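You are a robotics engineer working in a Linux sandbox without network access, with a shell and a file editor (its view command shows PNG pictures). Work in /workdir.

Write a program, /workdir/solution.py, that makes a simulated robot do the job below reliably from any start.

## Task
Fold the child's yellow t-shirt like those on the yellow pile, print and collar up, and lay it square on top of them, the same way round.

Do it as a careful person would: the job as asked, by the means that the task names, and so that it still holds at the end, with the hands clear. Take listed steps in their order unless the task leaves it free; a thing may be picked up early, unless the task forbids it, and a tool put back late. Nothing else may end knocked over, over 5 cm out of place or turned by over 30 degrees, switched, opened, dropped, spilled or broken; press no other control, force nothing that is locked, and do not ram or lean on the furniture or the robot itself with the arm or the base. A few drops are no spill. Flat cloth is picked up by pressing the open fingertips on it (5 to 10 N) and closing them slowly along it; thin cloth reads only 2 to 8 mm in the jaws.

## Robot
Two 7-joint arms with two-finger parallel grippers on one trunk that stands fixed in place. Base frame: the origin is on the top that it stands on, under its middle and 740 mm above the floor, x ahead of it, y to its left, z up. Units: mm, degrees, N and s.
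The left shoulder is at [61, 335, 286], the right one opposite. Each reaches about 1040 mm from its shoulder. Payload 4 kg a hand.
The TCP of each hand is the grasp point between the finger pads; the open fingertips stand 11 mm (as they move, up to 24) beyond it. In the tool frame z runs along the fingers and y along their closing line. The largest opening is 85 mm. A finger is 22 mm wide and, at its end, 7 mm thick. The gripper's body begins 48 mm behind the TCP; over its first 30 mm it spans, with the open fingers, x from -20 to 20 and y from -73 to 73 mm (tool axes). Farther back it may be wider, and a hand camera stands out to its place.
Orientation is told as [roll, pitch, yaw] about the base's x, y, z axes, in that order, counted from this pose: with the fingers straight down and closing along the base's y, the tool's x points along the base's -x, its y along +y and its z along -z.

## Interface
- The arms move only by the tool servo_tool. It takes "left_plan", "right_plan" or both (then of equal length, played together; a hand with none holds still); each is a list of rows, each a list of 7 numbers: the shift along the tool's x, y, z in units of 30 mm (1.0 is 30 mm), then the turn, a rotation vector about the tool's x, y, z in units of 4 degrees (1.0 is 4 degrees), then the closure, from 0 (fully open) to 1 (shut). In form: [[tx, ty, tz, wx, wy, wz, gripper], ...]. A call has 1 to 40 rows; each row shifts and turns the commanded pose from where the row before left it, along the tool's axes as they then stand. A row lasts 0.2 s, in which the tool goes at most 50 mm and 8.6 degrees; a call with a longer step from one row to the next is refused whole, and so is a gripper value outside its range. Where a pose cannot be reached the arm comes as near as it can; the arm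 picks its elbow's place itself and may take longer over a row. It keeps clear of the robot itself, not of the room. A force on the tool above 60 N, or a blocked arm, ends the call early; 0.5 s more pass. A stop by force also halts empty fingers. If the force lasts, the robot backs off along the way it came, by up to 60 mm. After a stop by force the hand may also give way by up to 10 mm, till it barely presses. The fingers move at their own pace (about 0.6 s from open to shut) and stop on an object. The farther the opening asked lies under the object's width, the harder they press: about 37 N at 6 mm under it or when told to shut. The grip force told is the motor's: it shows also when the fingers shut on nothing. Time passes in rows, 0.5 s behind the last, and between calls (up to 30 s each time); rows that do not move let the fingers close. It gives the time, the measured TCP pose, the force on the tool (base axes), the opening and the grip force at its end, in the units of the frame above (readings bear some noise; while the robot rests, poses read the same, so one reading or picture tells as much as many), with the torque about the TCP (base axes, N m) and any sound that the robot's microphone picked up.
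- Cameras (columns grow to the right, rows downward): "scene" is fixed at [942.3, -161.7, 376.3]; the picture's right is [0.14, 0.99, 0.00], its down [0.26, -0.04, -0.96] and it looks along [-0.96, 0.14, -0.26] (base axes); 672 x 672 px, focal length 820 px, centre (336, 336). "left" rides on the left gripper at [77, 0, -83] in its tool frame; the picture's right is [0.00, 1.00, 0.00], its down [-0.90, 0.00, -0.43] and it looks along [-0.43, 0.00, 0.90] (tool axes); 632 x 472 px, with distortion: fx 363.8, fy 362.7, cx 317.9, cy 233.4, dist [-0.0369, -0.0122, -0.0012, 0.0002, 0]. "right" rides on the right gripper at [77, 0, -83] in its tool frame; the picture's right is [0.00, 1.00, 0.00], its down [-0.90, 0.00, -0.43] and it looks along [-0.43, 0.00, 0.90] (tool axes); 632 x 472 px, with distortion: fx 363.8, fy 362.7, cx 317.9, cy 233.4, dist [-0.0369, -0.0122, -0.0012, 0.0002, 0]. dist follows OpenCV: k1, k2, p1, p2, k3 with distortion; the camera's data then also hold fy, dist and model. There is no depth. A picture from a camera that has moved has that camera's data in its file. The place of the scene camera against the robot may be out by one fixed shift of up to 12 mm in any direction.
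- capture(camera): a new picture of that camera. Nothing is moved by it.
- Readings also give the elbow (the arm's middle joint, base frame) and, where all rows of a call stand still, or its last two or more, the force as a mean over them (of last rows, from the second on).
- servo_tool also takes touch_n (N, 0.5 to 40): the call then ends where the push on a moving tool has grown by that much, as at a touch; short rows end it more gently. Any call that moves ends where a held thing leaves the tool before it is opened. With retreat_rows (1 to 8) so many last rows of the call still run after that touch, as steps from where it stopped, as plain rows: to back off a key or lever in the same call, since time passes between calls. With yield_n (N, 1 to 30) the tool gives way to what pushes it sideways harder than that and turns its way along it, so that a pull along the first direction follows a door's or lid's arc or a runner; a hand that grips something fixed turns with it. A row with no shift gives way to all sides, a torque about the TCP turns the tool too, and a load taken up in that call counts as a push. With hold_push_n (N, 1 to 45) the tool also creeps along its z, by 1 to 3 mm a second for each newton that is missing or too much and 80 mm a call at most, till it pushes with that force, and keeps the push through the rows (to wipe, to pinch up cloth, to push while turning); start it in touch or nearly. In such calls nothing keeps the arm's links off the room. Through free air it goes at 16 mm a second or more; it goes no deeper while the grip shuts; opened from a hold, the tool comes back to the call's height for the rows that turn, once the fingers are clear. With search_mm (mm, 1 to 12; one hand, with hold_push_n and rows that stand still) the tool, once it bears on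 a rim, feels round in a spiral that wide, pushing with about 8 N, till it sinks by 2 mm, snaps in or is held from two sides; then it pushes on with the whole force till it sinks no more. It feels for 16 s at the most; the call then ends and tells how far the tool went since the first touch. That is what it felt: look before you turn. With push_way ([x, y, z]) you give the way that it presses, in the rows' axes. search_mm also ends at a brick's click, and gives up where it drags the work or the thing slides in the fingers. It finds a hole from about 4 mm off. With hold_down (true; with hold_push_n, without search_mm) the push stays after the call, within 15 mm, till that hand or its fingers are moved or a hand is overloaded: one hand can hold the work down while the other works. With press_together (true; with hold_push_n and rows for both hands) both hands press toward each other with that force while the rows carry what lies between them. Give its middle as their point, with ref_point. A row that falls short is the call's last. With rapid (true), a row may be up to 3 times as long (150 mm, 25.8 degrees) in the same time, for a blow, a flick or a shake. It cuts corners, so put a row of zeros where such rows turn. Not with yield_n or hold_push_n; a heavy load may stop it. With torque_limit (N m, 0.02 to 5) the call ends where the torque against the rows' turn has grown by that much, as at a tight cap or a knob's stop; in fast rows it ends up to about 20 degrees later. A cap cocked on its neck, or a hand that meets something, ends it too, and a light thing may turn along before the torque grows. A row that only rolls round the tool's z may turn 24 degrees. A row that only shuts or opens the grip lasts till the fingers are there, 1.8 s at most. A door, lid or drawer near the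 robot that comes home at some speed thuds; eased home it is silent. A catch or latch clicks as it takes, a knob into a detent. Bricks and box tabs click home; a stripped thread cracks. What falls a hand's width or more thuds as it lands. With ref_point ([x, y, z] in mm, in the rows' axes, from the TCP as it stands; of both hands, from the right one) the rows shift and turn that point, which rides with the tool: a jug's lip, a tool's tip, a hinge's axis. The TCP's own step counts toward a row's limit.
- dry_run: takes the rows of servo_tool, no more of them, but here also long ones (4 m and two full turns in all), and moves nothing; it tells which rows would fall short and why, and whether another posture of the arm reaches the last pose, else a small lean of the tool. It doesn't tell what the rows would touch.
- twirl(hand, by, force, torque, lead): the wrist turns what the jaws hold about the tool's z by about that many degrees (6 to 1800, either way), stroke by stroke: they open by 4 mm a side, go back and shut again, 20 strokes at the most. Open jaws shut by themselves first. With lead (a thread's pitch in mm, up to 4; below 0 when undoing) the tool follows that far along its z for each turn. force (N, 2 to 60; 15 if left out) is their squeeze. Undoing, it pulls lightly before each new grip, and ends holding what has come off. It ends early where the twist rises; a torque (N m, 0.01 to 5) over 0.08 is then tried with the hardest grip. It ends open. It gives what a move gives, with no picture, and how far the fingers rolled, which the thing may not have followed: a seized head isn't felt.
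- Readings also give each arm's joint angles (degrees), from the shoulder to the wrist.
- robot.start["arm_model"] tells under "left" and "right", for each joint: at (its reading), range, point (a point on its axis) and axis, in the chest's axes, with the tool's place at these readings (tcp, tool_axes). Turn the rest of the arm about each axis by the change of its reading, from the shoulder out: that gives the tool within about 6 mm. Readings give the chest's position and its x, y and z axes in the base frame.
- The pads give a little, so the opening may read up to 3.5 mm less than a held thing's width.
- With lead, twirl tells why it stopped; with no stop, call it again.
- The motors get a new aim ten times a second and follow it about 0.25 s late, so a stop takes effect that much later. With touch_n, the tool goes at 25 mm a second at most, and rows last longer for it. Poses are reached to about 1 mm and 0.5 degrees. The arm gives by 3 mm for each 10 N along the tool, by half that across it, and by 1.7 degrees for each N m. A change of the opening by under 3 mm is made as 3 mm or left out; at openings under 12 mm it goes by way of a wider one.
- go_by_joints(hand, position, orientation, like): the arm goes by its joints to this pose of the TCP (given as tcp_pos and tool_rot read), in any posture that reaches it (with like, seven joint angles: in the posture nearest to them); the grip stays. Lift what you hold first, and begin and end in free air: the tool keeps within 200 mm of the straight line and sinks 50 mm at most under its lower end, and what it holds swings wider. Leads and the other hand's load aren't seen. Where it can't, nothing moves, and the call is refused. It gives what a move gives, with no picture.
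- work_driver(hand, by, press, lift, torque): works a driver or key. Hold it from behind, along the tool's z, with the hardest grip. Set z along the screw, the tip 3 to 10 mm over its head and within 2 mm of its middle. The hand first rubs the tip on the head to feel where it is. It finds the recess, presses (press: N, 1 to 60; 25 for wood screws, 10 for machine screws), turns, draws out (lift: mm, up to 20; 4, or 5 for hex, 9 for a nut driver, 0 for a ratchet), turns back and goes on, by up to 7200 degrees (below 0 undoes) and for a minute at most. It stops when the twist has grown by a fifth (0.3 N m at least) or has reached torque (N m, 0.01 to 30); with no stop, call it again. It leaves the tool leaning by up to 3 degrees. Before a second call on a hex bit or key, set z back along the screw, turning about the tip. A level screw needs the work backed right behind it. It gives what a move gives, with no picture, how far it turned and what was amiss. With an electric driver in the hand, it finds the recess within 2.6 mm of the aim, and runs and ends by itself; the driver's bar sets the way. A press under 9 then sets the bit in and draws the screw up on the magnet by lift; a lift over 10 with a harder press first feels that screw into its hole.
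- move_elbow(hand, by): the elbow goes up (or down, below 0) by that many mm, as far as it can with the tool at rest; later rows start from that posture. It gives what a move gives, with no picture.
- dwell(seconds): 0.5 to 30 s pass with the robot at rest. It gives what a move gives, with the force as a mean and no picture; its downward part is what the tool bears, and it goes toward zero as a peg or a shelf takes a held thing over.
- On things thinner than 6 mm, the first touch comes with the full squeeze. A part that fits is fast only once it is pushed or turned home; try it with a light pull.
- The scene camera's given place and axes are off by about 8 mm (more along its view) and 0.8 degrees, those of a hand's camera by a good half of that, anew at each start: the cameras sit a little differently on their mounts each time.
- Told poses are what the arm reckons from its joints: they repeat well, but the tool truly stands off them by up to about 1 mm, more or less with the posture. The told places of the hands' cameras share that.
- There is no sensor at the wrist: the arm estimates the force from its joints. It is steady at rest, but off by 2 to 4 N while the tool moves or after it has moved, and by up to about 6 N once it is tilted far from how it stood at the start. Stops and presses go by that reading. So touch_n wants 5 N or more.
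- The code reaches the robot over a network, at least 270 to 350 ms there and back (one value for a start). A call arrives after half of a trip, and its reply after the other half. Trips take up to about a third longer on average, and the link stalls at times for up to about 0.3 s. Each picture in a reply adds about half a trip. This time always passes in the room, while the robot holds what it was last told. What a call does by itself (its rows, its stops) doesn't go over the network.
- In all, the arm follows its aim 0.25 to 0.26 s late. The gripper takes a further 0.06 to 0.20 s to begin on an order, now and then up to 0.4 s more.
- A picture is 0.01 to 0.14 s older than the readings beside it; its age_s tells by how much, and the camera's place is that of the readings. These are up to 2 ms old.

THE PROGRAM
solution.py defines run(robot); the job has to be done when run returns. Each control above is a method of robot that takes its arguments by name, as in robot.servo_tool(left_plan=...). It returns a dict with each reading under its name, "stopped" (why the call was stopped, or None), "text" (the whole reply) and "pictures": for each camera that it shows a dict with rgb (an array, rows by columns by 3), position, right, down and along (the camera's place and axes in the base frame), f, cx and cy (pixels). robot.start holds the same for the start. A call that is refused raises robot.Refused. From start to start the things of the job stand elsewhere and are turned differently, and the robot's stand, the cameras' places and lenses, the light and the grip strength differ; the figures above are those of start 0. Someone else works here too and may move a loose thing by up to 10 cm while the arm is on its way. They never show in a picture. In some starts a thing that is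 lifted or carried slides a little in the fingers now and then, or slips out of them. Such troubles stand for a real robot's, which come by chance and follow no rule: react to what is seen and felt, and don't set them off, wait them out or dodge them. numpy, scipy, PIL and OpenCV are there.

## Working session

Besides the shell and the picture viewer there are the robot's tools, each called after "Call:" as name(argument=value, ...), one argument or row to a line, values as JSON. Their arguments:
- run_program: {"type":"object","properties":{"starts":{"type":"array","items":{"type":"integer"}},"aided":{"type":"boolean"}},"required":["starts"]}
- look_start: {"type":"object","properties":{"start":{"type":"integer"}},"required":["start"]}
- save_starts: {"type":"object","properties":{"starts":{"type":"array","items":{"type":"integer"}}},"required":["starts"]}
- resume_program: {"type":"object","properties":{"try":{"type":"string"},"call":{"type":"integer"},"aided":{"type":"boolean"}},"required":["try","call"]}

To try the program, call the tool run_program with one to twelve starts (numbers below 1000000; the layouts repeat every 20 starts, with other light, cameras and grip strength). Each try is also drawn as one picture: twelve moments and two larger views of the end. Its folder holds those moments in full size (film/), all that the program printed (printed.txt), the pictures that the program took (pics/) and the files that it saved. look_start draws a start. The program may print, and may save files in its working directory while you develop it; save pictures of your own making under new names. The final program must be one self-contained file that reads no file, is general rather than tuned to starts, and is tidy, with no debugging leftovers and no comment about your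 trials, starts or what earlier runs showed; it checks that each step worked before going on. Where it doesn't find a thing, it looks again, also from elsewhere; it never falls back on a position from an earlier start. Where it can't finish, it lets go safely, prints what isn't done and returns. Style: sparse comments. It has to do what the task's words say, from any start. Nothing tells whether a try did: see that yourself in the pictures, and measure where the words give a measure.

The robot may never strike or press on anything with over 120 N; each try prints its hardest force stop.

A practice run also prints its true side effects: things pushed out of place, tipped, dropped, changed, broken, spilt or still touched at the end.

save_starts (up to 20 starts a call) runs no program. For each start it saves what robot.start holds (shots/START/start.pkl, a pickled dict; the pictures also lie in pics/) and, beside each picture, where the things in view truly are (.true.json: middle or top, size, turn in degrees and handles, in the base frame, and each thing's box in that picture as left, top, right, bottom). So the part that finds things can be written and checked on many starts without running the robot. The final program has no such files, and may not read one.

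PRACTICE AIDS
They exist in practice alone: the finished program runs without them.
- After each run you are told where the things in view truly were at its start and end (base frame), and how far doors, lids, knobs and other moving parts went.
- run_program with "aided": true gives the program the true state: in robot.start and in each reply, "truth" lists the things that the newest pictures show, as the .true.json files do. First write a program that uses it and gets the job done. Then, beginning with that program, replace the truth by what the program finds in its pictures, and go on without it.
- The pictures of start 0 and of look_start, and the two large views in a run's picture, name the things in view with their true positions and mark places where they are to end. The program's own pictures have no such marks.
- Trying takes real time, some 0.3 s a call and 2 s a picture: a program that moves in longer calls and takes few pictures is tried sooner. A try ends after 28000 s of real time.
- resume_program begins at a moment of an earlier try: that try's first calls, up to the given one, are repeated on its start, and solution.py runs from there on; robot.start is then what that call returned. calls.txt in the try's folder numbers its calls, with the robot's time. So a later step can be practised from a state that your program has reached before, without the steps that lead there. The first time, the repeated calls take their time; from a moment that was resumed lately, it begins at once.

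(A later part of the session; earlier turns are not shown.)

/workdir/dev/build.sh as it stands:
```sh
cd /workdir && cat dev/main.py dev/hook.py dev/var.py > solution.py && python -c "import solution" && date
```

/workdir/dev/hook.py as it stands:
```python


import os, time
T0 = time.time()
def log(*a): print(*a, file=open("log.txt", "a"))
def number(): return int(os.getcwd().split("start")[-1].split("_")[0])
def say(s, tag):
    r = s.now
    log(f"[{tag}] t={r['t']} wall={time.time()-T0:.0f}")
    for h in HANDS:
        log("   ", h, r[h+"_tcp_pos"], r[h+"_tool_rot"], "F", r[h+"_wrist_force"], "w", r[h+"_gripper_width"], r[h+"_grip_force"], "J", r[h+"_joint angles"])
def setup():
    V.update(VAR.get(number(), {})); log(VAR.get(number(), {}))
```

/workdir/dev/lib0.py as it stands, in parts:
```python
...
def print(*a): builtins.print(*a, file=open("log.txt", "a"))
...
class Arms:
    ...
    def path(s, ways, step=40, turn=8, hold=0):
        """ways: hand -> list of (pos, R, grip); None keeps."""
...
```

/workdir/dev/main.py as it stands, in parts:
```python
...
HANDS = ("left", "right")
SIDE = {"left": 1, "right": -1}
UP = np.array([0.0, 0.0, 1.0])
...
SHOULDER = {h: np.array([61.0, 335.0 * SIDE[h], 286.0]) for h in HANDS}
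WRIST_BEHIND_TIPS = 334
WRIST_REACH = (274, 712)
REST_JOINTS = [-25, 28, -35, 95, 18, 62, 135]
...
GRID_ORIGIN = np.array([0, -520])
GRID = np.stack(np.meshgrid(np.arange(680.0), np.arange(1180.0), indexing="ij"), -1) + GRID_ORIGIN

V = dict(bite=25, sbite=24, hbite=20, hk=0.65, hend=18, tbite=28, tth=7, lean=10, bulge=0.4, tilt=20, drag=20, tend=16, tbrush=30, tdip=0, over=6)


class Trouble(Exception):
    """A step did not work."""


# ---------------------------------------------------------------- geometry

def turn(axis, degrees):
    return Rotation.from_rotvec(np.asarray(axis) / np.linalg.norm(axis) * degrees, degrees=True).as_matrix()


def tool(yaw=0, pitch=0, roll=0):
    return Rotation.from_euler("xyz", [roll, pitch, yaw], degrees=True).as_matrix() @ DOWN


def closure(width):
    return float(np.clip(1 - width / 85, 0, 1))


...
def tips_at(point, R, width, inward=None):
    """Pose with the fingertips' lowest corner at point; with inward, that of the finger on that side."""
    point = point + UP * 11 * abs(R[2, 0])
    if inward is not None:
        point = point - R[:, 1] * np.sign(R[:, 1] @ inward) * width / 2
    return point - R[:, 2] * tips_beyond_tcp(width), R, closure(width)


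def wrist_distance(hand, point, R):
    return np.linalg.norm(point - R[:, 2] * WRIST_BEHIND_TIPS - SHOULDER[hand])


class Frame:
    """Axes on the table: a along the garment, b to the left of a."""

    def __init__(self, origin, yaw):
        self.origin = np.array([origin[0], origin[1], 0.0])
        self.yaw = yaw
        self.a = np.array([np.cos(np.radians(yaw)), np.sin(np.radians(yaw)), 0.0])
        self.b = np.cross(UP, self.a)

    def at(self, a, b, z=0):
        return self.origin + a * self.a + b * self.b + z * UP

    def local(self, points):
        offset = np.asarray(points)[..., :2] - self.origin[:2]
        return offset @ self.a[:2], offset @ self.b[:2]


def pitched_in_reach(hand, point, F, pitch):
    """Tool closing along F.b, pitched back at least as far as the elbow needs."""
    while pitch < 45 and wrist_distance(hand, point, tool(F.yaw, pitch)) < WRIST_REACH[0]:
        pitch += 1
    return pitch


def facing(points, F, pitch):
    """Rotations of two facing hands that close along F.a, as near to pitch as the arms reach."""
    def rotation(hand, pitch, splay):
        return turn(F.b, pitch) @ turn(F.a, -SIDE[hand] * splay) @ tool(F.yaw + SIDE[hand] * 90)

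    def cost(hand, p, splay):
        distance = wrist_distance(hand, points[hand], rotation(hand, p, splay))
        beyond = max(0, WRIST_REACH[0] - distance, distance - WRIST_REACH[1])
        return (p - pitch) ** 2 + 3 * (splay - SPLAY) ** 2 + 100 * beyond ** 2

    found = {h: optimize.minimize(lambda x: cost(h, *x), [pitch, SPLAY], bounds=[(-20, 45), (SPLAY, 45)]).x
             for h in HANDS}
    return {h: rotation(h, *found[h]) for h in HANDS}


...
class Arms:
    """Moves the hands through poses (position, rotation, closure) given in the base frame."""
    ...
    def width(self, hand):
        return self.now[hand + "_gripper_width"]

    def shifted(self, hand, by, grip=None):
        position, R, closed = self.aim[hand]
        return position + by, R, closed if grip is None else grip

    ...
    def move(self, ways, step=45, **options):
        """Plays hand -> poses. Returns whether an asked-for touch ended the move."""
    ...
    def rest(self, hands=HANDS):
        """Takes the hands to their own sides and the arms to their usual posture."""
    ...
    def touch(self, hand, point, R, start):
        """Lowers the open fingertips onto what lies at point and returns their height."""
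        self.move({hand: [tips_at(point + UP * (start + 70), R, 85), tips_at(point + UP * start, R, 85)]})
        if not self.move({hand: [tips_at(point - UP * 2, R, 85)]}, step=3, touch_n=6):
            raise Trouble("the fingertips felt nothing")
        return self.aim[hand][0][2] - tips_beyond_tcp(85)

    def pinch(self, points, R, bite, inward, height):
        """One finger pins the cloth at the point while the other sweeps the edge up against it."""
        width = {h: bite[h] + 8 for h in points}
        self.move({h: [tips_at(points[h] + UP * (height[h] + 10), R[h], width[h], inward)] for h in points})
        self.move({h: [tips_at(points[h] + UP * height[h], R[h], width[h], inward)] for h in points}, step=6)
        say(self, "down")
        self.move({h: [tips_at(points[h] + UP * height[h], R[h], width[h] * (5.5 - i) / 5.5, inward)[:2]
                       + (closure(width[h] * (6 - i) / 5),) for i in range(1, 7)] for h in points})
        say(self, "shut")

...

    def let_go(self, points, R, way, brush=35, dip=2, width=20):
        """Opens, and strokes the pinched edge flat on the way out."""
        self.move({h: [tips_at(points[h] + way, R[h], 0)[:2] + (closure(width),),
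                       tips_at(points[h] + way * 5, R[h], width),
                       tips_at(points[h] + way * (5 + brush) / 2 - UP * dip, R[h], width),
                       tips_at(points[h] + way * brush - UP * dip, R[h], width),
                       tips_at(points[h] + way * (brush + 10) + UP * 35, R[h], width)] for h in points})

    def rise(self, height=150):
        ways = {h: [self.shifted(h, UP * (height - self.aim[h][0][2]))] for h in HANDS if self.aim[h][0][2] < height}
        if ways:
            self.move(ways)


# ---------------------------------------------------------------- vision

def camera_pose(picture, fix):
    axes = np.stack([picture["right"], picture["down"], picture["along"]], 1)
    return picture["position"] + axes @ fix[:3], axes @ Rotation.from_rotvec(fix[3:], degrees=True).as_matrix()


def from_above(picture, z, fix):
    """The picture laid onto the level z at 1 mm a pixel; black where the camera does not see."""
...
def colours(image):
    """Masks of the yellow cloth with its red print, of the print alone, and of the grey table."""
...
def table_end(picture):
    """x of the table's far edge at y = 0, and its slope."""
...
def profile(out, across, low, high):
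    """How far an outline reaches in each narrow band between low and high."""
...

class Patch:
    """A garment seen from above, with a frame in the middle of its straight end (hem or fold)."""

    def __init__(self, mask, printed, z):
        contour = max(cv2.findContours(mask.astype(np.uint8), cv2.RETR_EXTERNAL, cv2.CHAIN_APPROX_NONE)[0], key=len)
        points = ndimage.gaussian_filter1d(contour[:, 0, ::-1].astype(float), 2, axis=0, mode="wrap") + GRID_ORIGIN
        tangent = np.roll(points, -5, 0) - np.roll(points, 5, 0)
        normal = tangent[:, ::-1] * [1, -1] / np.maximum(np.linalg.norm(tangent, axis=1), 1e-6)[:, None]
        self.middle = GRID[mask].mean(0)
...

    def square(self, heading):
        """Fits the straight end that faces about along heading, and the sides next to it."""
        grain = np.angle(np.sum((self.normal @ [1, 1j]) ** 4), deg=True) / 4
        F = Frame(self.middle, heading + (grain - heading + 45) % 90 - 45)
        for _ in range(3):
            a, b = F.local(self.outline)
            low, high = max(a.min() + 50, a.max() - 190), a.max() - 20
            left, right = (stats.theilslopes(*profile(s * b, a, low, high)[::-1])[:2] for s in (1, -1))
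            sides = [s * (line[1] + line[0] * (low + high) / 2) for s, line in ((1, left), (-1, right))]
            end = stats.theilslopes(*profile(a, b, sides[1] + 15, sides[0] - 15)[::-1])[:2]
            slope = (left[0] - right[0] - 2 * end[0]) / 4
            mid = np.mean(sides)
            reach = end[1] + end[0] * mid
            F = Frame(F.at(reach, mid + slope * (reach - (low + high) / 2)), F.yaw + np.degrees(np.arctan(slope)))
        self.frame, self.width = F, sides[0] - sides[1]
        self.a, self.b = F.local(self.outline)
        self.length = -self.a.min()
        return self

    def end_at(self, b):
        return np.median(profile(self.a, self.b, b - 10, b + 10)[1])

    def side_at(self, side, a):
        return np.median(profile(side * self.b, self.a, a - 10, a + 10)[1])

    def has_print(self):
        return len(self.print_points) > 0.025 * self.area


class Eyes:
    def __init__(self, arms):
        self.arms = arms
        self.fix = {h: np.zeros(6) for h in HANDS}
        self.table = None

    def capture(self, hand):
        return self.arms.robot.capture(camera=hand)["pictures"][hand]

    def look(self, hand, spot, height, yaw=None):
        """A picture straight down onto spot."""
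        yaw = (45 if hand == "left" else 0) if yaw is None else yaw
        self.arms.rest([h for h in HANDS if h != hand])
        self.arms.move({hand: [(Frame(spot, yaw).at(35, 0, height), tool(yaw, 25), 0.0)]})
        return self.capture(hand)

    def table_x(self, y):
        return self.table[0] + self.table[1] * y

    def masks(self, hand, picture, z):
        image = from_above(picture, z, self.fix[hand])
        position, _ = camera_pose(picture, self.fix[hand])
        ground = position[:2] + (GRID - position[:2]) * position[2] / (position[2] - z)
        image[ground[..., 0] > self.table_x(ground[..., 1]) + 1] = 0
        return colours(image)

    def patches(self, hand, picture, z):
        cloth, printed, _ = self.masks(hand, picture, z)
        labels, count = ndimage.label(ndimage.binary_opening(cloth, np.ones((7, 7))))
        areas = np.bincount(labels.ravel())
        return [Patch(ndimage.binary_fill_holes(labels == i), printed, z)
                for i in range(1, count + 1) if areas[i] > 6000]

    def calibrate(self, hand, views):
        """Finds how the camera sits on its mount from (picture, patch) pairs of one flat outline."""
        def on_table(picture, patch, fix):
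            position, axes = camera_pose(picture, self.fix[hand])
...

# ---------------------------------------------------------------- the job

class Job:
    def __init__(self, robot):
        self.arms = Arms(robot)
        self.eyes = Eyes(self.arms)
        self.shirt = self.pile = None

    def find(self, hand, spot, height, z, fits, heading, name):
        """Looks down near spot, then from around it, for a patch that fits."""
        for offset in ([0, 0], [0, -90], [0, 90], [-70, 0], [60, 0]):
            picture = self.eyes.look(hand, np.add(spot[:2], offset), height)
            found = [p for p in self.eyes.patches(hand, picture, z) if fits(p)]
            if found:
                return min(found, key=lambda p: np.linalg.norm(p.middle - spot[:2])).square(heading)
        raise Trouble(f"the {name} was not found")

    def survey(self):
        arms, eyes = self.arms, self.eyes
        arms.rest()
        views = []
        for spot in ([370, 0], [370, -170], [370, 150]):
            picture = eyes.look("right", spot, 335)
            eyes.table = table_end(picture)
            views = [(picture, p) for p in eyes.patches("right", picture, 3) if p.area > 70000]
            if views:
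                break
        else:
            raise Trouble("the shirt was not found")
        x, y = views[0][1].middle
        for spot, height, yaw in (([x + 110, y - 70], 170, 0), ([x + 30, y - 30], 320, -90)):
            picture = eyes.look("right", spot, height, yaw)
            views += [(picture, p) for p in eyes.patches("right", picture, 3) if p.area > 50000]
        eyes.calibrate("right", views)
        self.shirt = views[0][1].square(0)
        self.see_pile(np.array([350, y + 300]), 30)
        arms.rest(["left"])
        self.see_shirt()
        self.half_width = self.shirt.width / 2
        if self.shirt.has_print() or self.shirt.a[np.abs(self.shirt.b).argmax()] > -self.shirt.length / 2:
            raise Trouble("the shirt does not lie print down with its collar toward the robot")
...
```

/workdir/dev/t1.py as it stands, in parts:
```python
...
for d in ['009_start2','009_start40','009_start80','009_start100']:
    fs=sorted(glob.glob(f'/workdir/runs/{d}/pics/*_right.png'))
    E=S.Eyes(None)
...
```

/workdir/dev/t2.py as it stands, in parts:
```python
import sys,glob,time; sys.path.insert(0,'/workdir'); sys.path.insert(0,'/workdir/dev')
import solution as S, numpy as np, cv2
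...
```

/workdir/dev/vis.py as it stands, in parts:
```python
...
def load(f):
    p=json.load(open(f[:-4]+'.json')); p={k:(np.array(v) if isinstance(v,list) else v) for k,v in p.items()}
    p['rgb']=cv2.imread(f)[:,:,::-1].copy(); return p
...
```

```bash
cd /workdir && python - <<'E'
s=open('dev/main.py').read()
head=s[:s.index('# ---------------------------------------------------------------- the job')]

head=head.replace('WRIST_REACH = (274, 712)','WRIST_REACH = (274, 695)')
head=head.replace('''V = dict(bite=25, sbite=24, hbite=20, hk=0.65, hend=18, tbite=28, tth=7, lean=10, bulge=0.4, tilt=20, drag=20, tend=16, tbrush=30, tdip=0, over=6)''',
'''V = dict(bite=25, sbite=24, hbite=20, hk=0.65, hend=18, tbite=30, tth=7, lean=11, bulge=0.1, tilt=20, drag=45, tend=16, tbrush=30, tdip=0, over=5, chest=8, narrow=2, back=5)''')
head=head.replace('''class Trouble(Exception):
    """A step did not work."""
''','''class Trouble(Exception):
    """A step did not work, and may be tried again."""


class CannotFinish(Exception):
    """The job has to be left undone."""
''')
a=head.index('def pitched_in_reach'); b=head.index('def facing')
head=head[:a]+'''def out_of_reach(hand, point, R):
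    distance = np.linalg.norm(point - R[:, 2] * WRIST_BEHIND_TIPS - SHOULDER[hand])
    return max(0, WRIST_REACH[0] - distance, distance - WRIST_REACH[1])


def upright(hand, point, F, roll, pitch=0):
    """Rotation of a hand that closes along F.b, as near to pitch as the arm reaches, and its pitch."""
    def rotation(p):
        return turn(F.a, roll) @ tool(F.yaw, p)

    best = min(range(-30, 46), key=lambda p: abs(p - pitch) + 10 * out_of_reach(hand, point, rotation(p)))
    return rotation(best), best


'''+head[b:]
a=head.index('def wrist_distance'); b=head.index('class Frame')
head=head[:a]+head[b:]
head=head.replace('''        distance = wrist_distance(hand, points[hand], rotation(hand, p, splay))
        beyond = max(0, WRIST_REACH[0] - distance, distance - WRIST_REACH[1])
''','''        beyond = out_of_reach(hand, points[hand], rotation(hand, p, splay))
''')
a=head.index('    def pinch('); b=head.index('    def let_go')
head=head[:a]+'''    def pinch(self, points, R, bite, inward, height, thickness):
        """One finger pins the cloth at the point while the other sweeps the edge up against it."""
        def pose(hand, above, share):
            return tips_at(points[hand] + UP * (height[hand] + above), R[hand], (bite[hand] + 8) * share, inward)

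        self.move({h: [pose(h, 10, 1)] for h in points})
        self.move({h: [pose(h, 0, 1)] for h in points}, step=6)
        say(self, "down")
        self.move({h: [pose(h, 0, min(1, (6.5 - i) / 5.5) if i < 6 else 0.09)[:2] + pose(h, 0, (6 - i) / 5)[2:]
                       for i in range(1, 7)] for h in points})
        say(self, "shut")
        if min(self.width(h) for h in points) < thickness:
            self.let_go({h: points[h] + UP * (height[h] + 6) for h in points}, R, -inward, width=30)
            raise Trouble("the fingers did not catch the cloth's edge")

    def carry(self, ways, step):
        """Moves with the cloth in hand; if a hand loses it, takes the rest back the same way."""
        ways_back = {h: [self.aim[h]] + ways[h] for h in ways}
        try:
            self.move(ways, step)
            if min(self.width(h) for h in ways) < 0.6:
                raise Trouble("the cloth slipped out of the fingers")
        except Trouble as trouble:
            log("CARRY", trouble); say(self, "lost")
            distance = sum(np.linalg.norm([pose[0] - self.aim[h][0] for pose in ways_back[h]], axis=1) for h in ways)
            self.move({h: ways_back[h][distance.argmin()::-1] for h in ways}, step)
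            raise

'''+head[b:]
head=head.replace("pose(h, 0, min(1, (6.5 - i) / 5.5) if i < 6 else 0.09)[:2]","pose(h, 0, max(0, (5.5 - i) / 5.5))[:2]")
a=head.index('    def rise('); b=head.index('# ---------------------------------------------------------------- vision')
head=head[:a]+'''    def withdraw(self):
        """Opens what is shut and lifts the hands clear."""
        shut = {h: [self.shifted(h, UP * 3, closure(35))] * 2 for h in HANDS if self.aim[h][2] > closure(15)}
        if shut:
            self.move(shut)
        low = {h: [self.shifted(h, UP * (170 - self.aim[h][0][2]))] for h in HANDS if self.aim[h][0][2] < 150}
        if low:
            self.move(low)


'''+head[b:]

a=head.index('class Patch'); b=head.index('    def square')
head=head[:a]+'''class View:
    """A hand camera's picture laid onto the level z, without what lies past the table's end."""

    def __init__(self, picture, fix, z, table):
        self.picture, self.fix, self.z = picture, fix, z
        self.image = from_above(picture, z, fix)
        position, _ = camera_pose(picture, fix)
        ground = position[:2] + (GRID - position[:2]) * position[2] / (position[2] - z)
        on_table = ground[..., 0] <= table[0] + table[1] * ground[..., 1] + 1
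        self.cloth, self.printed, self.grey = colours(self.image * on_table[..., None])

    def patches(self):
        labels, count = ndimage.label(ndimage.binary_opening(self.cloth, np.ones((7, 7))))
        areas = np.bincount(labels.ravel())
        return [Patch(ndimage.binary_fill_holes(labels == i), self) for i in range(1, count + 1) if areas[i] > 6000]

    def find_again(self, patch):
        """The turn (about its middle) and shift that the patch has had since it was seen; None if it lies still."""
        steps = np.arange(-120, 121, 4)
        shifts = np.stack(np.meshgrid(steps, steps), -1).reshape(-1, 2)
        angles = np.arange(-30, 31, 3)

        def sample(mask, offset, angle):
            points = (patch.outline + offset * patch.normal - patch.middle)[::8] @ turn(UP, angle)[:2, :2].T
            cells = np.rint(points + patch.middle + shifts[:, None] - GRID_ORIGIN)
            return ndimage.map_coordinates(mask, np.moveaxis(cells, -1, 0), order=0)

        score = np.array([np.sum(sample(self.cloth, -8, t) & sample(self.grey, 8, t), 1) for t in angles])
        in_place = score[np.abs(angles) <= 3][:, np.linalg.norm(shifts, axis=1) < 7].max()
        best = np.argwhere(score >= 0.93 * score.max())
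        log("DISP", in_place, score.max(), angles[best[:, 0]].mean().round(1), shifts[best[:, 1]].mean(0).round(1))
        if in_place >= 0.7 * score.max():
            return None
        return np.median(angles[best[:, 0]]), np.median(shifts[best[:, 1]], 0)


class Patch:
    """A garment seen from above, with a frame in the middle of its straight end (hem or fold)."""

    def __init__(self, mask, view):
        contour = max(cv2.findContours(mask.astype(np.uint8), cv2.RETR_EXTERNAL, cv2.CHAIN_APPROX_NONE)[0], key=len)
        points = ndimage.gaussian_filter1d(contour[:, 0, ::-1].astype(float), 2, axis=0, mode="wrap") + GRID_ORIGIN
        tangent = np.roll(points, -5, 0) - np.roll(points, 5, 0)
        normal = tangent[:, ::-1] * [1, -1] / np.maximum(np.linalg.norm(tangent, axis=1), 1e-6)[:, None]
        self.view = view
        self.area = mask.sum()
        self.middle = GRID[mask].mean(0)
        self.normal = normal * np.sign(np.sum((points - self.middle) * normal))
        self.outline = points + 0.5 * self.normal
        self.print_points = GRID[view.printed & ndimage.binary_erosion(mask, iterations=12)]

    def outline_with(self, fix):
        """Where the outline lies if the camera sits on its mount as fix says."""
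        view = self.view
        position, axes = camera_pose(view.picture, view.fix)
        rays = (np.column_stack([self.outline, np.full(len(self.outline), view.z)]) - position) @ axes
        position, axes = camera_pose(view.picture, fix)
        rays = rays @ axes.T
        return (position + rays * (view.z - position[2]) / rays[:, 2:])[:, :2]

'''+head[b:]
a=head.index('    def has_print'); 
head=head[:a]+'''    def has_print(self):
        return len(self.print_points) > 0.025 * self.area

    def fold_heading(self, expected):
        """A packet's fold lies opposite the end that shows the seams of hem and collar."""
        lines = np.abs(ndimage.gaussian_laplace(np.log(self.view.image[..., 1] + np.float32(5)), 2))
        seams = []
        for quarter in range(4):
            a, b = self.square(expected + 180 + 90 * quarter).frame.local(GRID)
            seams.append(lines[(a > -50) & (a < -9) & (np.abs(b) < 45)].mean() * (1 if quarter else 1.6))
        return (expected + 90 * np.argmax(seams) + 90) % 360 - 90


def mount_error(reference, patches, same_camera):
    """Shift and turn of a camera on its mount that bring its outlines of one flat thing onto the reference."""
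    def outlines(fix):
        return reference.outline_with(fix) if same_camera else reference.outline, [p.outline_with(fix) for p in patches]

    def gaps(fix, pairs):
        first, others = outlines(fix)
        across = [np.sum((points[i] - first[j]) * reference.normal[j], 1) for points, (i, j) in zip(others, pairs)]
        return np.concatenate(across + [fix / [3, 3, 5, 0.3, 0.3, 0.4]])

    fix = np.zeros(6)
    for limit in (20, 8, 4):
        first, others = outlines(fix)
        pairs = []
        for points, patch in zip(others, patches):
            distance, nearest = spatial.cKDTree(first).query(points)
            alike = np.sum(patch.normal * reference.normal[nearest], 1) > 0.9
            good = np.flatnonzero((distance < limit) & alike)[::4]
            pairs.append((good, nearest[good]))
        fix = optimize.least_squares(gaps, fix, args=(pairs,), loss="soft_l1").x
    log("FIX", fix.round(2).tolist(), np.std(gaps(fix, pairs)).round(2), [len(p[0]) for p in pairs])
    matched = all(len(pair[0]) > 50 for pair in pairs)
    return fix if matched and np.abs(fix[:3]).max() < 20 and np.abs(fix[3:]).max() < 2 else np.zeros(6)


class Eyes:
    def __init__(self, arms):
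        self.arms = arms
        self.fix = {h: np.zeros(6) for h in HANDS}
        self.table = None

    def table_x(self, y):
        return self.table[0] + self.table[1] * y

    def view(self, hand, z):
        picture = self.arms.robot.capture(camera=hand)["pictures"][hand]
        if self.table is None:
            self.table = table_end(picture)
        return View(picture, self.fix[hand], z, self.table)

    def look(self, hand, spot, height, z, yaw=None):
        """A view straight down onto spot."""
        yaw = (45 if hand == "left" else 0) if yaw is None else yaw
        self.arms.rest([h for h in HANDS if h != hand])
        self.arms.move({hand: [(Frame(spot, yaw).at(35, 0, height), tool(yaw, 25), 0.0)]})
        return self.view(hand, z)

    def find(self, name, hand, spot, height, z, fits):
        """The patch nearest to spot that fits, seen from right above it."""
        spot = np.array(spot[:2], float)
        for offset in ([0, 0], [0, -110], [0, 110], [-70, 0], [50, 0]):
            place = spot + offset
            for _ in range(3):
                found = [p for p in self.look(hand, place, height, z).patches() if fits(p)]
                if not found:
                    break
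                patch = min(found, key=lambda p: np.linalg.norm(p.middle - spot))
                if np.linalg.norm(patch.middle - place) < 70:
                    return patch
                place = patch.middle + [20, 0]
        raise CannotFinish(f"the {name} was not found")


'''
job='''# ---------------------------------------------------------------- the job

class Job:
    def __init__(self, robot):
        self.arms = Arms(robot)
        self.eyes = Eyes(self.arms)
        self.spot = np.array([340.0, 0.0])  # where the shirt is expected,
        self.heading = 0.0  # and which way its hem or fold faces
        self.folded = False

    # -- looking

    def survey(self):
        arms, eyes = self.arms, self.eyes
        arms.rest()

        def flat(patch):
            return patch.area > 70000 and not patch.has_print()

        shirt = eyes.find("shirt", "right", self.spot, 335, 3, flat)
        x, y = shirt.middle
        others = [p for spot, height, yaw in (([x + 110, y - 70], 170, 0), ([x + 30, y - 30], 320, -90))
                  for p in eyes.look("right", spot, height, 3, yaw).patches() if p.area > 50000]
        eyes.fix["right"] = mount_error(shirt, others, True)
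        shirt.outline = shirt.outline_with(eyes.fix["right"])
        arms.rest()
        others = [p for p in eyes.look("left", [x + 70, y + 150], 290, 3).patches() if p.area > 50000]
        eyes.fix["left"] = mount_error(shirt, others, False)

        shirt.square(0)
        if shirt.a[np.abs(shirt.b).argmax()] > -shirt.length / 2:
            raise CannotFinish("the shirt does not lie with its collar toward the robot")
        self.half_width, self.full_length = shirt.width / 2, shirt.length
        self.spot = shirt.frame.at(-165, 0)
        self.see_pile([350, y + 320])
        self.crease = self.pile.width / 2 - V["narrow"]
        arms.rest(["left"])

    def see_pile(self, spot):
        pile = self.eyes.find("pile", "left", spot, 290, 30, lambda p: p.has_print() and 15000 < p.area < 50000)
        pile.square(0)
        if pile.frame.local(pile.print_points)[0].mean() < -pile.length / 2:
            raise CannotFinish("the pile's collars do not point toward the robot")
        self.pile = pile
        log("PILE", pile.frame.at(-pile.length / 2, 0).round(1), round(pile.frame.yaw, 1), round(pile.length), round(pile.width))

    def see_shirt(self):
        def find(height, z):
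            return self.eyes.find("shirt", "right", self.spot, height, z, lambda p: p.area > 15000 and not p.has_print())

        shirt = find(260, 13) if self.folded else find(335, 3)
        shirt.square(self.heading)
        if self.folded != (max(shirt.length, shirt.width) < 0.72 * self.full_length):
            self.folded = not self.folded
            shirt = (find(260, 13) if self.folded else find(335, 3)).square(self.heading)
        if self.folded:
            shirt.square(shirt.fold_heading(self.heading))
        self.shirt, self.heading = shirt, shirt.frame.yaw
        self.spot = shirt.frame.at(-shirt.length / 2, 0) + [0 if self.folded else 30, 0, 0]
        log("SHIRT", self.folded, shirt.frame.origin.round(1), round(shirt.frame.yaw, 1), round(shirt.length), round(shirt.width), round(shirt.area / shirt.length / shirt.width, 2))

    def centre_line(self):
        """Frame at the hem, on the line from the middle of the neck to the middle of the open shirt's hem."""
        shirt = self.shirt
        neck = shirt.b[shirt.a < 9 - shirt.length]
        neck = (neck.min() + neck.max()) / 2
        hem = min([0] + [s * (shirt.side_at(s, -25) - self.half_width) for s in (1, -1)], key=lambda b: abs(b - neck))
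        hem = hem if abs(hem - neck) < 18 else neck
        return Frame(shirt.frame.at(0, hem), shirt.frame.yaw + np.degrees(np.arctan2(hem - neck, shirt.length)))

    def loose_edges(self, side):
        """For each hand, the place (a, b) on the edge where that side still lies outside its crease."""
        a, b = self.centre_line().local(self.shirt.outline)
        b = b * side
        sleeve, hem = HANDS[::side]
        tip = np.argmax(np.where(a < -0.5 * self.full_length, b, 0))
        corner = np.argmax(np.where(a > -0.35 * self.full_length, b + 0.15 * a, -np.inf))
        hem_end = a[(b > b[corner] - 35) & (b < b[corner] - 15)].max(initial=a[corner])
        along = min(a[corner], hem_end - 20)
        edges = {sleeve: (a[tip] + 2, b[tip]), hem: (along, np.median(profile(b, a, along - 10, along + 10)[1]))}
        log("EDGES", side, np.round(list(edges.values())).tolist(), round(self.crease))
        return {h: edge for h, edge in edges.items() if edge[1] > self.crease + 24}

    # -- handling

    def grasp(self, points, R, bite, inward, height, thickness, via):
        """Comes down over the grips, makes sure that the shirt lies where it was seen, and pinches."""
        arms = self.arms
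        arms.rest()
        arms.move({h: [tips_at(points[h] + via[h] + UP * 110, R[h], bite[h] + 8, inward),
                       tips_at(points[h] + UP * 55, R[h], bite[h] + 8, inward)] for h in points})
        if self.eyes.view("right" if "right" in points else "left", self.shirt.view.z).find_again(self.shirt):
            raise Trouble("the shirt was moved")
        arms.pinch(points, R, bite, inward, height, thickness)

    def grasp_end(self, F, ends, across, bite, pitch, inward, height, thickness):
        points = {h: F.at(ends[h], across[h]) + inward * bite for h in HANDS}
        R = facing(points, F, pitch)
        self.grasp(points, R, dict.fromkeys(HANDS, bite), inward, dict.fromkeys(HANDS, height), thickness,
                   {h: SIDE[h] * F.b * 70 + F.a * 20 for h in HANDS})
        return R

    def fold_side(self, side, attempt):
        arms, F, edges = self.arms, self.centre_line(), self.loose_edges(side)
        sleeve = HANDS[::side][0]
        inward = -side * F.b
        bite = {h: (V["sbite"] if h == sleeve else V["bite"]) + 3 * attempt for h in edges}
        points = {h: F.at(a, side * (b - bite[h])) for h, (a, b) in edges.items()}
        R, pitch = {}, {}
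        for h in edges:
            R[h], pitch[h] = upright(h, points[h], F, -4 * side)
        self.grasp(points, R, bite, inward, {h: 0.5 * (h == sleeve) - 0.4 * attempt for h in edges}, 0.6,
                   {h: F.a * 40 * (h == sleeve) for h in edges})

        # The far side is left room for the fingers by drawing the shirt away from the pile.
        gap = spatial.cKDTree(self.pile.outline).query(self.shirt.outline)[0].min()
        draw = -inward * max(0, 50 - gap) * (side < 0 and len(edges) == 2)
        ways = {h: [tips_at(points[h] + draw + UP * 5, R[h], 0)] for h in edges}
        for t in np.linspace(0, 1, 13)[1:]:
            for h, (a, b) in edges.items():
                radius = b - bite[h] - self.crease
                slack, low = (16, 14 + 2 * side) if h == sleeve else (V["over"], 12)
                points[h] = draw + F.at(a, side * (self.crease + radius * np.cos(np.pi * t) + slack * t),
                                        4 + 0.55 * max(radius, 0) * np.sin(np.pi * t) + (low - 4) * min(1, 3 * t))
                R[h], _ = upright(h, points[h], F, -4 * side * (1 - t), pitch[h] * (1 - t))
                ways[h].append(tips_at(points[h], R[h], 0))
        arms.carry(ways, 35)
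        say(arms, "over")
        arms.let_go(points, R, inward)
        arms.move({h: [arms.shifted(h, UP * 100 + (F.a * 20 - inward * 90 if h == sleeve else inward * 150))]
                   for h in edges})

    def fold_half(self, attempt):
        arms, shirt = self.arms, self.shirt
        F, bite = shirt.frame, V["hbite"] + 3 * attempt
        across = {h: SIDE[h] * max(67, shirt.width / 2 - 23) for h in HANDS}
        R = self.grasp_end(F, {h: shirt.end_at(across[h]) for h in HANDS}, across, bite, 8, -F.a, 2 - 0.5 * attempt, 1)

        # The strip is first drawn outward, so that the hands can stay upright over the collar.
        chest = self.pile.length + V["chest"]
        fold_x = min(460, self.eyes.table_x(F.origin[1]) - 35)
        draw = max(15, fold_x - F.at(chest - 15 - shirt.length, 0)[0])
        crease, radius = draw + chest - shirt.length, shirt.length - chest - bite
        ways = {h: [tips_at(F.at(draw * t - bite, across[h], 15), R[h], 0) for t in (0.2, 0.6, 1)] for h in HANDS}
        for t in np.linspace(0, 1, 15)[1:]:
            points = {h: F.at(crease + radius * np.cos(np.pi * t) + 14 * t, across[h],
                              15 + V["hk"] * radius * np.sin(np.pi * t) + (V["hend"] - 15) * t) for h in HANDS}
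            R = facing(points, F, 8 * (1 - t))
            for h in HANDS:
                ways[h].append(tips_at(points[h], R[h], 0))
        arms.carry(ways, 35)
        say(arms, "half")
        arms.let_go(points, R, -F.a)
        arms.move({h: [arms.shifted(h, F.a * 80 + SIDE[h] * F.b * 70 + UP * 110)] for h in HANDS})
        self.spot, self.folded = F.at(crease - chest / 2, 0), True

    def lifting_place(self):
        """Where the middle of the packet's fold should lie for both hands to reach it well."""
        y = min(0, self.pile.outline[:, 1].min() - self.shirt.width / 2 - 45)
        return np.array([min(340, self.eyes.table_x(y) - self.size + 25), y, 0])

    def ready_to_lift(self):
        F = self.shirt.frame
        off = F.origin - self.lifting_place()
        return abs(F.yaw - 180) < 12 and -25 < off[0] < 60 and abs(off[1]) < 35

    def turn_round(self, attempt):
        """Presses on the packet, turns its fold toward the robot and slides it to the lifting place."""
        arms, shirt = self.arms, self.shirt
        middle = shirt.frame.at(-self.size / 2, 0)
        goal = self.lifting_place() + [self.size / 2 + 5, 0, 0]
        by = (180 - shirt.frame.yaw + 270) % 360 - 270
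        by += np.clip(by / 20, -3, 3)
        start = np.clip(0, -200 - by, 0) if by < -100 else -60
        R = tool(start)
        arms.rest(["left"])
        arms.move({"right": [tips_at(middle + UP * 100, R, 85)]})
        if self.eyes.view("right", shirt.view.z).find_again(shirt):
            raise Trouble("the shirt was moved")
        height = arms.touch("right", middle, R, 35) - 1
        if height > 22:
            raise Trouble("the fingers did not land on the packet")
        way = [tips_at(middle + UP * height, tool(start + t), 85) for t in np.linspace(0, by, int(abs(by) / 6) + 2)]
        way.append(tips_at(goal + UP * height, tool(start + by), 85))
        self.spot, self.heading = goal - [15, 0, 0], 180
        arms.move({"right": way}, step=15)
        say(arms, "spun")
        arms.move({"right": [arms.shifted("right", UP * 40), arms.shifted("right", UP * 130)]}, step=30)
        arms.rest(["right"])

    def measure_pile(self):
        arms = self.arms
        self.see_pile(self.pile.middle)
        F = self.pile.frame
        point, R = F.at(-0.35 * self.pile.length, 0), tool(F.yaw + 90)
        R = turn(F.b, min(range(30), key=lambda p: p + 10 * out_of_reach("left", point + UP * 35, turn(F.b, p) @ tool(F.yaw)))) @ tool(F.yaw)
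        top = arms.touch("left", point, R, 75)
        arms.withdraw()
        log("TOP", top)
        if top < 12:
            raise Trouble("the fingers did not land on the pile")
        return top

    def lay_on_pile(self, attempt):
        arms, shirt = self.arms, self.shirt
        top = self.measure_pile()
        F = Frame(shirt.frame.origin, shirt.frame.yaw - 180)
        bite, pile = V["tbite"] + 3 * attempt, self.pile
        across = {h: SIDE[h] * max(67, shirt.width / 2 - 24) for h in HANDS}
        self.grasp_end(F, {h: -shirt.end_at(-across[h]) for h in HANDS}, across, bite, -V["lean"], F.a,
                       V["tth"] - attempt, 4.5 - attempt)
        length = self.size + 8
        hang = length - 0.7 * bite
        poses = []

        def add(frame, z, pitch):
            points = {h: frame.at(0, across[h], z) for h in HANDS}
            poses.append((points, facing(points, frame, pitch)))

        def play(step):
            arms.carry({h: [tips_at(points[h], R[h], 0) for points, R in poses] for h in HANDS}, step)
            last = poses[-1]
            poses.clear()
            return last

        def swing(start, G, drag):
            end = G.at(-length / 2 - V["back"] - drag, 0)
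            for t in np.linspace(0, 1, 15):
                t = t * t * (3 - 2 * t)
                add(Frame(start.origin + (end - start.origin) * t, start.yaw + (G.yaw - start.yaw) * t), top + hang + 20, 0)
            return Frame(end, G.yaw)

        def room(G):
            return np.clip(G.at(-length / 2 - V["back"], 0)[0] - 145, 15, V["drag"])

        for t in np.linspace(0, 1, 8)[1:]:
            lifted = Frame(F.at(bite + 0.7 * hang * (1 - np.cos(t * np.pi / 2)), 0), F.yaw)
            add(lifted, 12 + (hang - 10) * np.sin(t * np.pi / 2), -V["lean"] * (1 - t))
        G = Frame(pile.frame.at(-pile.length / 2, 0), pile.frame.yaw)
        over = swing(lifted, G, room(G))
        play(30)
        say(arms, "hang")
        moved = self.eyes.view("right", pile.view.z).find_again(pile)
        if moved:
            log("PILE MOVED", moved)
            G = Frame(G.origin[:2] + moved[1], G.yaw + moved[0])
            swing(over, G, room(G))
        arms.robot.capture(camera="scene")

        # The collar comes down short of its place, and is drawn in so that both halves lie taut.
        drag = room(G)
        for t in np.linspace(0, 1, 15):
            forward = V["bulge"] * np.sin(t * np.pi / 2) + (1 - V["bulge"]) * t
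            high = V["bulge"] * np.cos(t * np.pi / 2) + (1 - V["bulge"]) * (1 - t)
            add(Frame(G.at(hang * forward - length / 2 - V["back"] - drag * (1 - t), 0), G.yaw),
                top + V["tend"] * t - 0.7 * drag * (1 - t) + hang * high, V["tilt"] * t)
        points, R = play(25)
        say(arms, "laid")
        self.target = G
        arms.let_go(points, R, G.a, V["tbrush"], V["tdip"], 30)
        arms.move({h: [arms.shifted(h, SIDE[h] * G.b * 50 + UP * 110 - G.a * 30)] for h in HANDS})

    def check_pile(self):
        G, pile = self.target, self.pile
        stack = self.eyes.find("pile", "left", G.origin, 290, 48, Patch.has_print)
        say(self.arms, "end")
        a, b = G.local(stack.outline)
        beyond = [a.max() - pile.length / 2, -a.min() - pile.length / 2, b.max() - pile.width / 2, -b.min() - pile.width / 2]
        log("BEYOND", np.round(beyond))
        if max(beyond) > 30:
            raise CannotFinish(f"the shirt lies on the pile, but {max(beyond):.0f} mm past its edge")

    def next_step(self):
        if not self.folded:
            for side, name in ((-1, "right"), (1, "left")):
                if self.loose_edges(side):
                    return f"folding the {name} side in", lambda attempt: self.fold_side(side, attempt)
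            return "folding the hem up", self.fold_half
        if self.shirt.outline[:, 0].max() < self.eyes.table_x(self.shirt.middle[1]) - 14 or self.size is None:
            self.size = self.shirt.length
        if not self.ready_to_lift():
            return "turning the packet round", self.turn_round
        return "laying it on the pile", self.lay_on_pile

    def work(self):
        self.size = self.target = None
        self.survey()
        attempts = {}
        while self.target is None:
            name = "looking at the shirt"
            try:
                self.arms.rest(["left"])
                self.see_shirt()
                name, step = self.next_step()
                step(attempts.get(name, 0))
            except Trouble as trouble:
                print(f"While {name}: {trouble}.")
                self.arms.withdraw()
                self.arms.rest()
            attempts[name] = attempts.get(name, 0) + 1
            if attempts[name] >= 4 and self.target is None:
                raise CannotFinish(f"{name} did not work")
        self.check_pile()


def run(robot):
    setup()
    job = Job(robot)
    try:
        job.work()
        print("The shirt lies folded on the pile.")
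    except (Trouble, CannotFinish) as reason:
        print(f"Not done: the shirt is not folded square on the pile, as {reason}.")
    try:
        job.arms.withdraw()
        job.arms.rest()
    except Trouble as trouble:
        print(f"The hands could not go back to rest: {trouble}.")
'''
open('dev/main.py','w').write(head+job)
h=open('dev/hook.py').read()
h=h.replace('''def setup():''','''    if tag == "end":
        t = s.robot.capture(camera="left").get("truth")
        if t: log("TRUTH", [x for x in t if x["name"] == "yellow t-shirt"])
def setup():''')
open('dev/hook.py','w').write(h)
E
cat > dev/var.py <<'E'
VAR = {}
E
sh dev/build.sh
cat > dev/t3.py <<'E'
import sys,glob,time; sys.path.insert(0,'/workdir'); sys.path.insert(0,'/workdir/dev')
import solution as S, numpy as np
from vis import load
S.log=print
for d in ['010_start0','010_start6']:
    fs=sorted(glob.glob(f'/workdir/runs/{d}/pics/*_right.png'))
    tab=S.table_end(load(fs[1])); Z=np.zeros(6)
    big=lambda f,z,fix=Z: max(S.View(load(f),fix,z,tab).patches(),key=lambda p:p.area)
    t=time.time()
    fix=S.mount_error(big(fs[1],3),[big(fs[2],3),big(fs[3],3)],True)
    J=S.Job.__new__(S.Job); J.crease=83; J.half_width=150; J.full_length=398
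    for i in (4,6,8):
        J.shirt=big(fs[i],3,fix).square(0); F=J.centre_line(); print(F.origin.round(),round(F.yaw,1), J.loose_edges(-1).keys(), J.loose_edges(1).keys())
        t=time.time(); S.View(load(fs[i+1]),fix,3,tab).find_again(J.shirt); print(time.time()-t)
    print(big(fs[-4],13,fix).fold_heading(0), big(fs[-3],13,fix).fold_heading(180), big(fs[-3],13,fix).fold_heading(0))
E
python dev/t3.py
```

```text
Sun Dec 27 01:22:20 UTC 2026
FIX [1.63, 4.26, -11.25, -0.0, 0.19, -0.59] 0.45 [184, 283]
EDGES -1 [[-294.0, 237.0], [-20.0, 149.0]] 83
EDGES 1 [[-296.0, 237.0], [-20.0, 152.0]] 83
[462. -39.   0.] 0.3 dict_keys(['right', 'left']) dict_keys(['left', 'right'])
DISP 37 37 -0.8 [-1. -6.]
0.7620360851287842
EDGES -1 [[-198.0, 86.0], [-20.0, 82.0]] 83
EDGES 1 [[-294.0, 237.0], [-19.0, 149.0]] 83
[463. -39.   0.] 0.9 dict_keys([]) dict_keys(['left', 'right'])
DISP 41 41 0.5 [ 4.3 -1. ]
0.6648766994476318
EDGES -1 [[-198.0, 90.0], [-20.0, 87.0]] 83
EDGES 1 [[-208.0, 86.0], [-16.0, 90.0]] 83
[465. -37.   0.] 0.9 dict_keys([]) dict_keys([])
DISP 43 43 -0.1 [-1.8 -2.9]
0.5759117603302002
0 180 90
FIX [3.09, 1.12, 1.46, -0.47, 0.22, -0.33] 0.39 [168, 319]
EDGES -1 [[-296.0, 237.0], [-20.0, 151.0]] 83
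EDGES 1 [[-295.0, 238.0], [-20.0, 150.0]] 83
[526. -63.   0.] -3.8 dict_keys(['right', 'left']) dict_keys(['left', 'right'])
DISP 32 32 -0.4 [ 0.3 -3.1]
0.7741172313690186
EDGES -1 [[-304.0, 88.0], [-19.0, 81.0]] 83
EDGES 1 [[-294.0, 238.0], [-20.0, 150.0]] 83
[528. -66.   0.] -3.2 dict_keys([]) dict_keys(['left', 'right'])
DISP 30 31 1.3 [-4.  -2.3]
0.6625754833221436
EDGES -1 [[-214.0, 90.0], [-19.0, 84.0]] 83
EDGES 1 [[-198.0, 86.0], [-18.0, 85.0]] 83
[529. -64.   0.] -3.5 dict_keys([]) dict_keys([])
DISP 42 42 1.0 [-2.  -1.3]
0.5828611850738525
0 180 180
```

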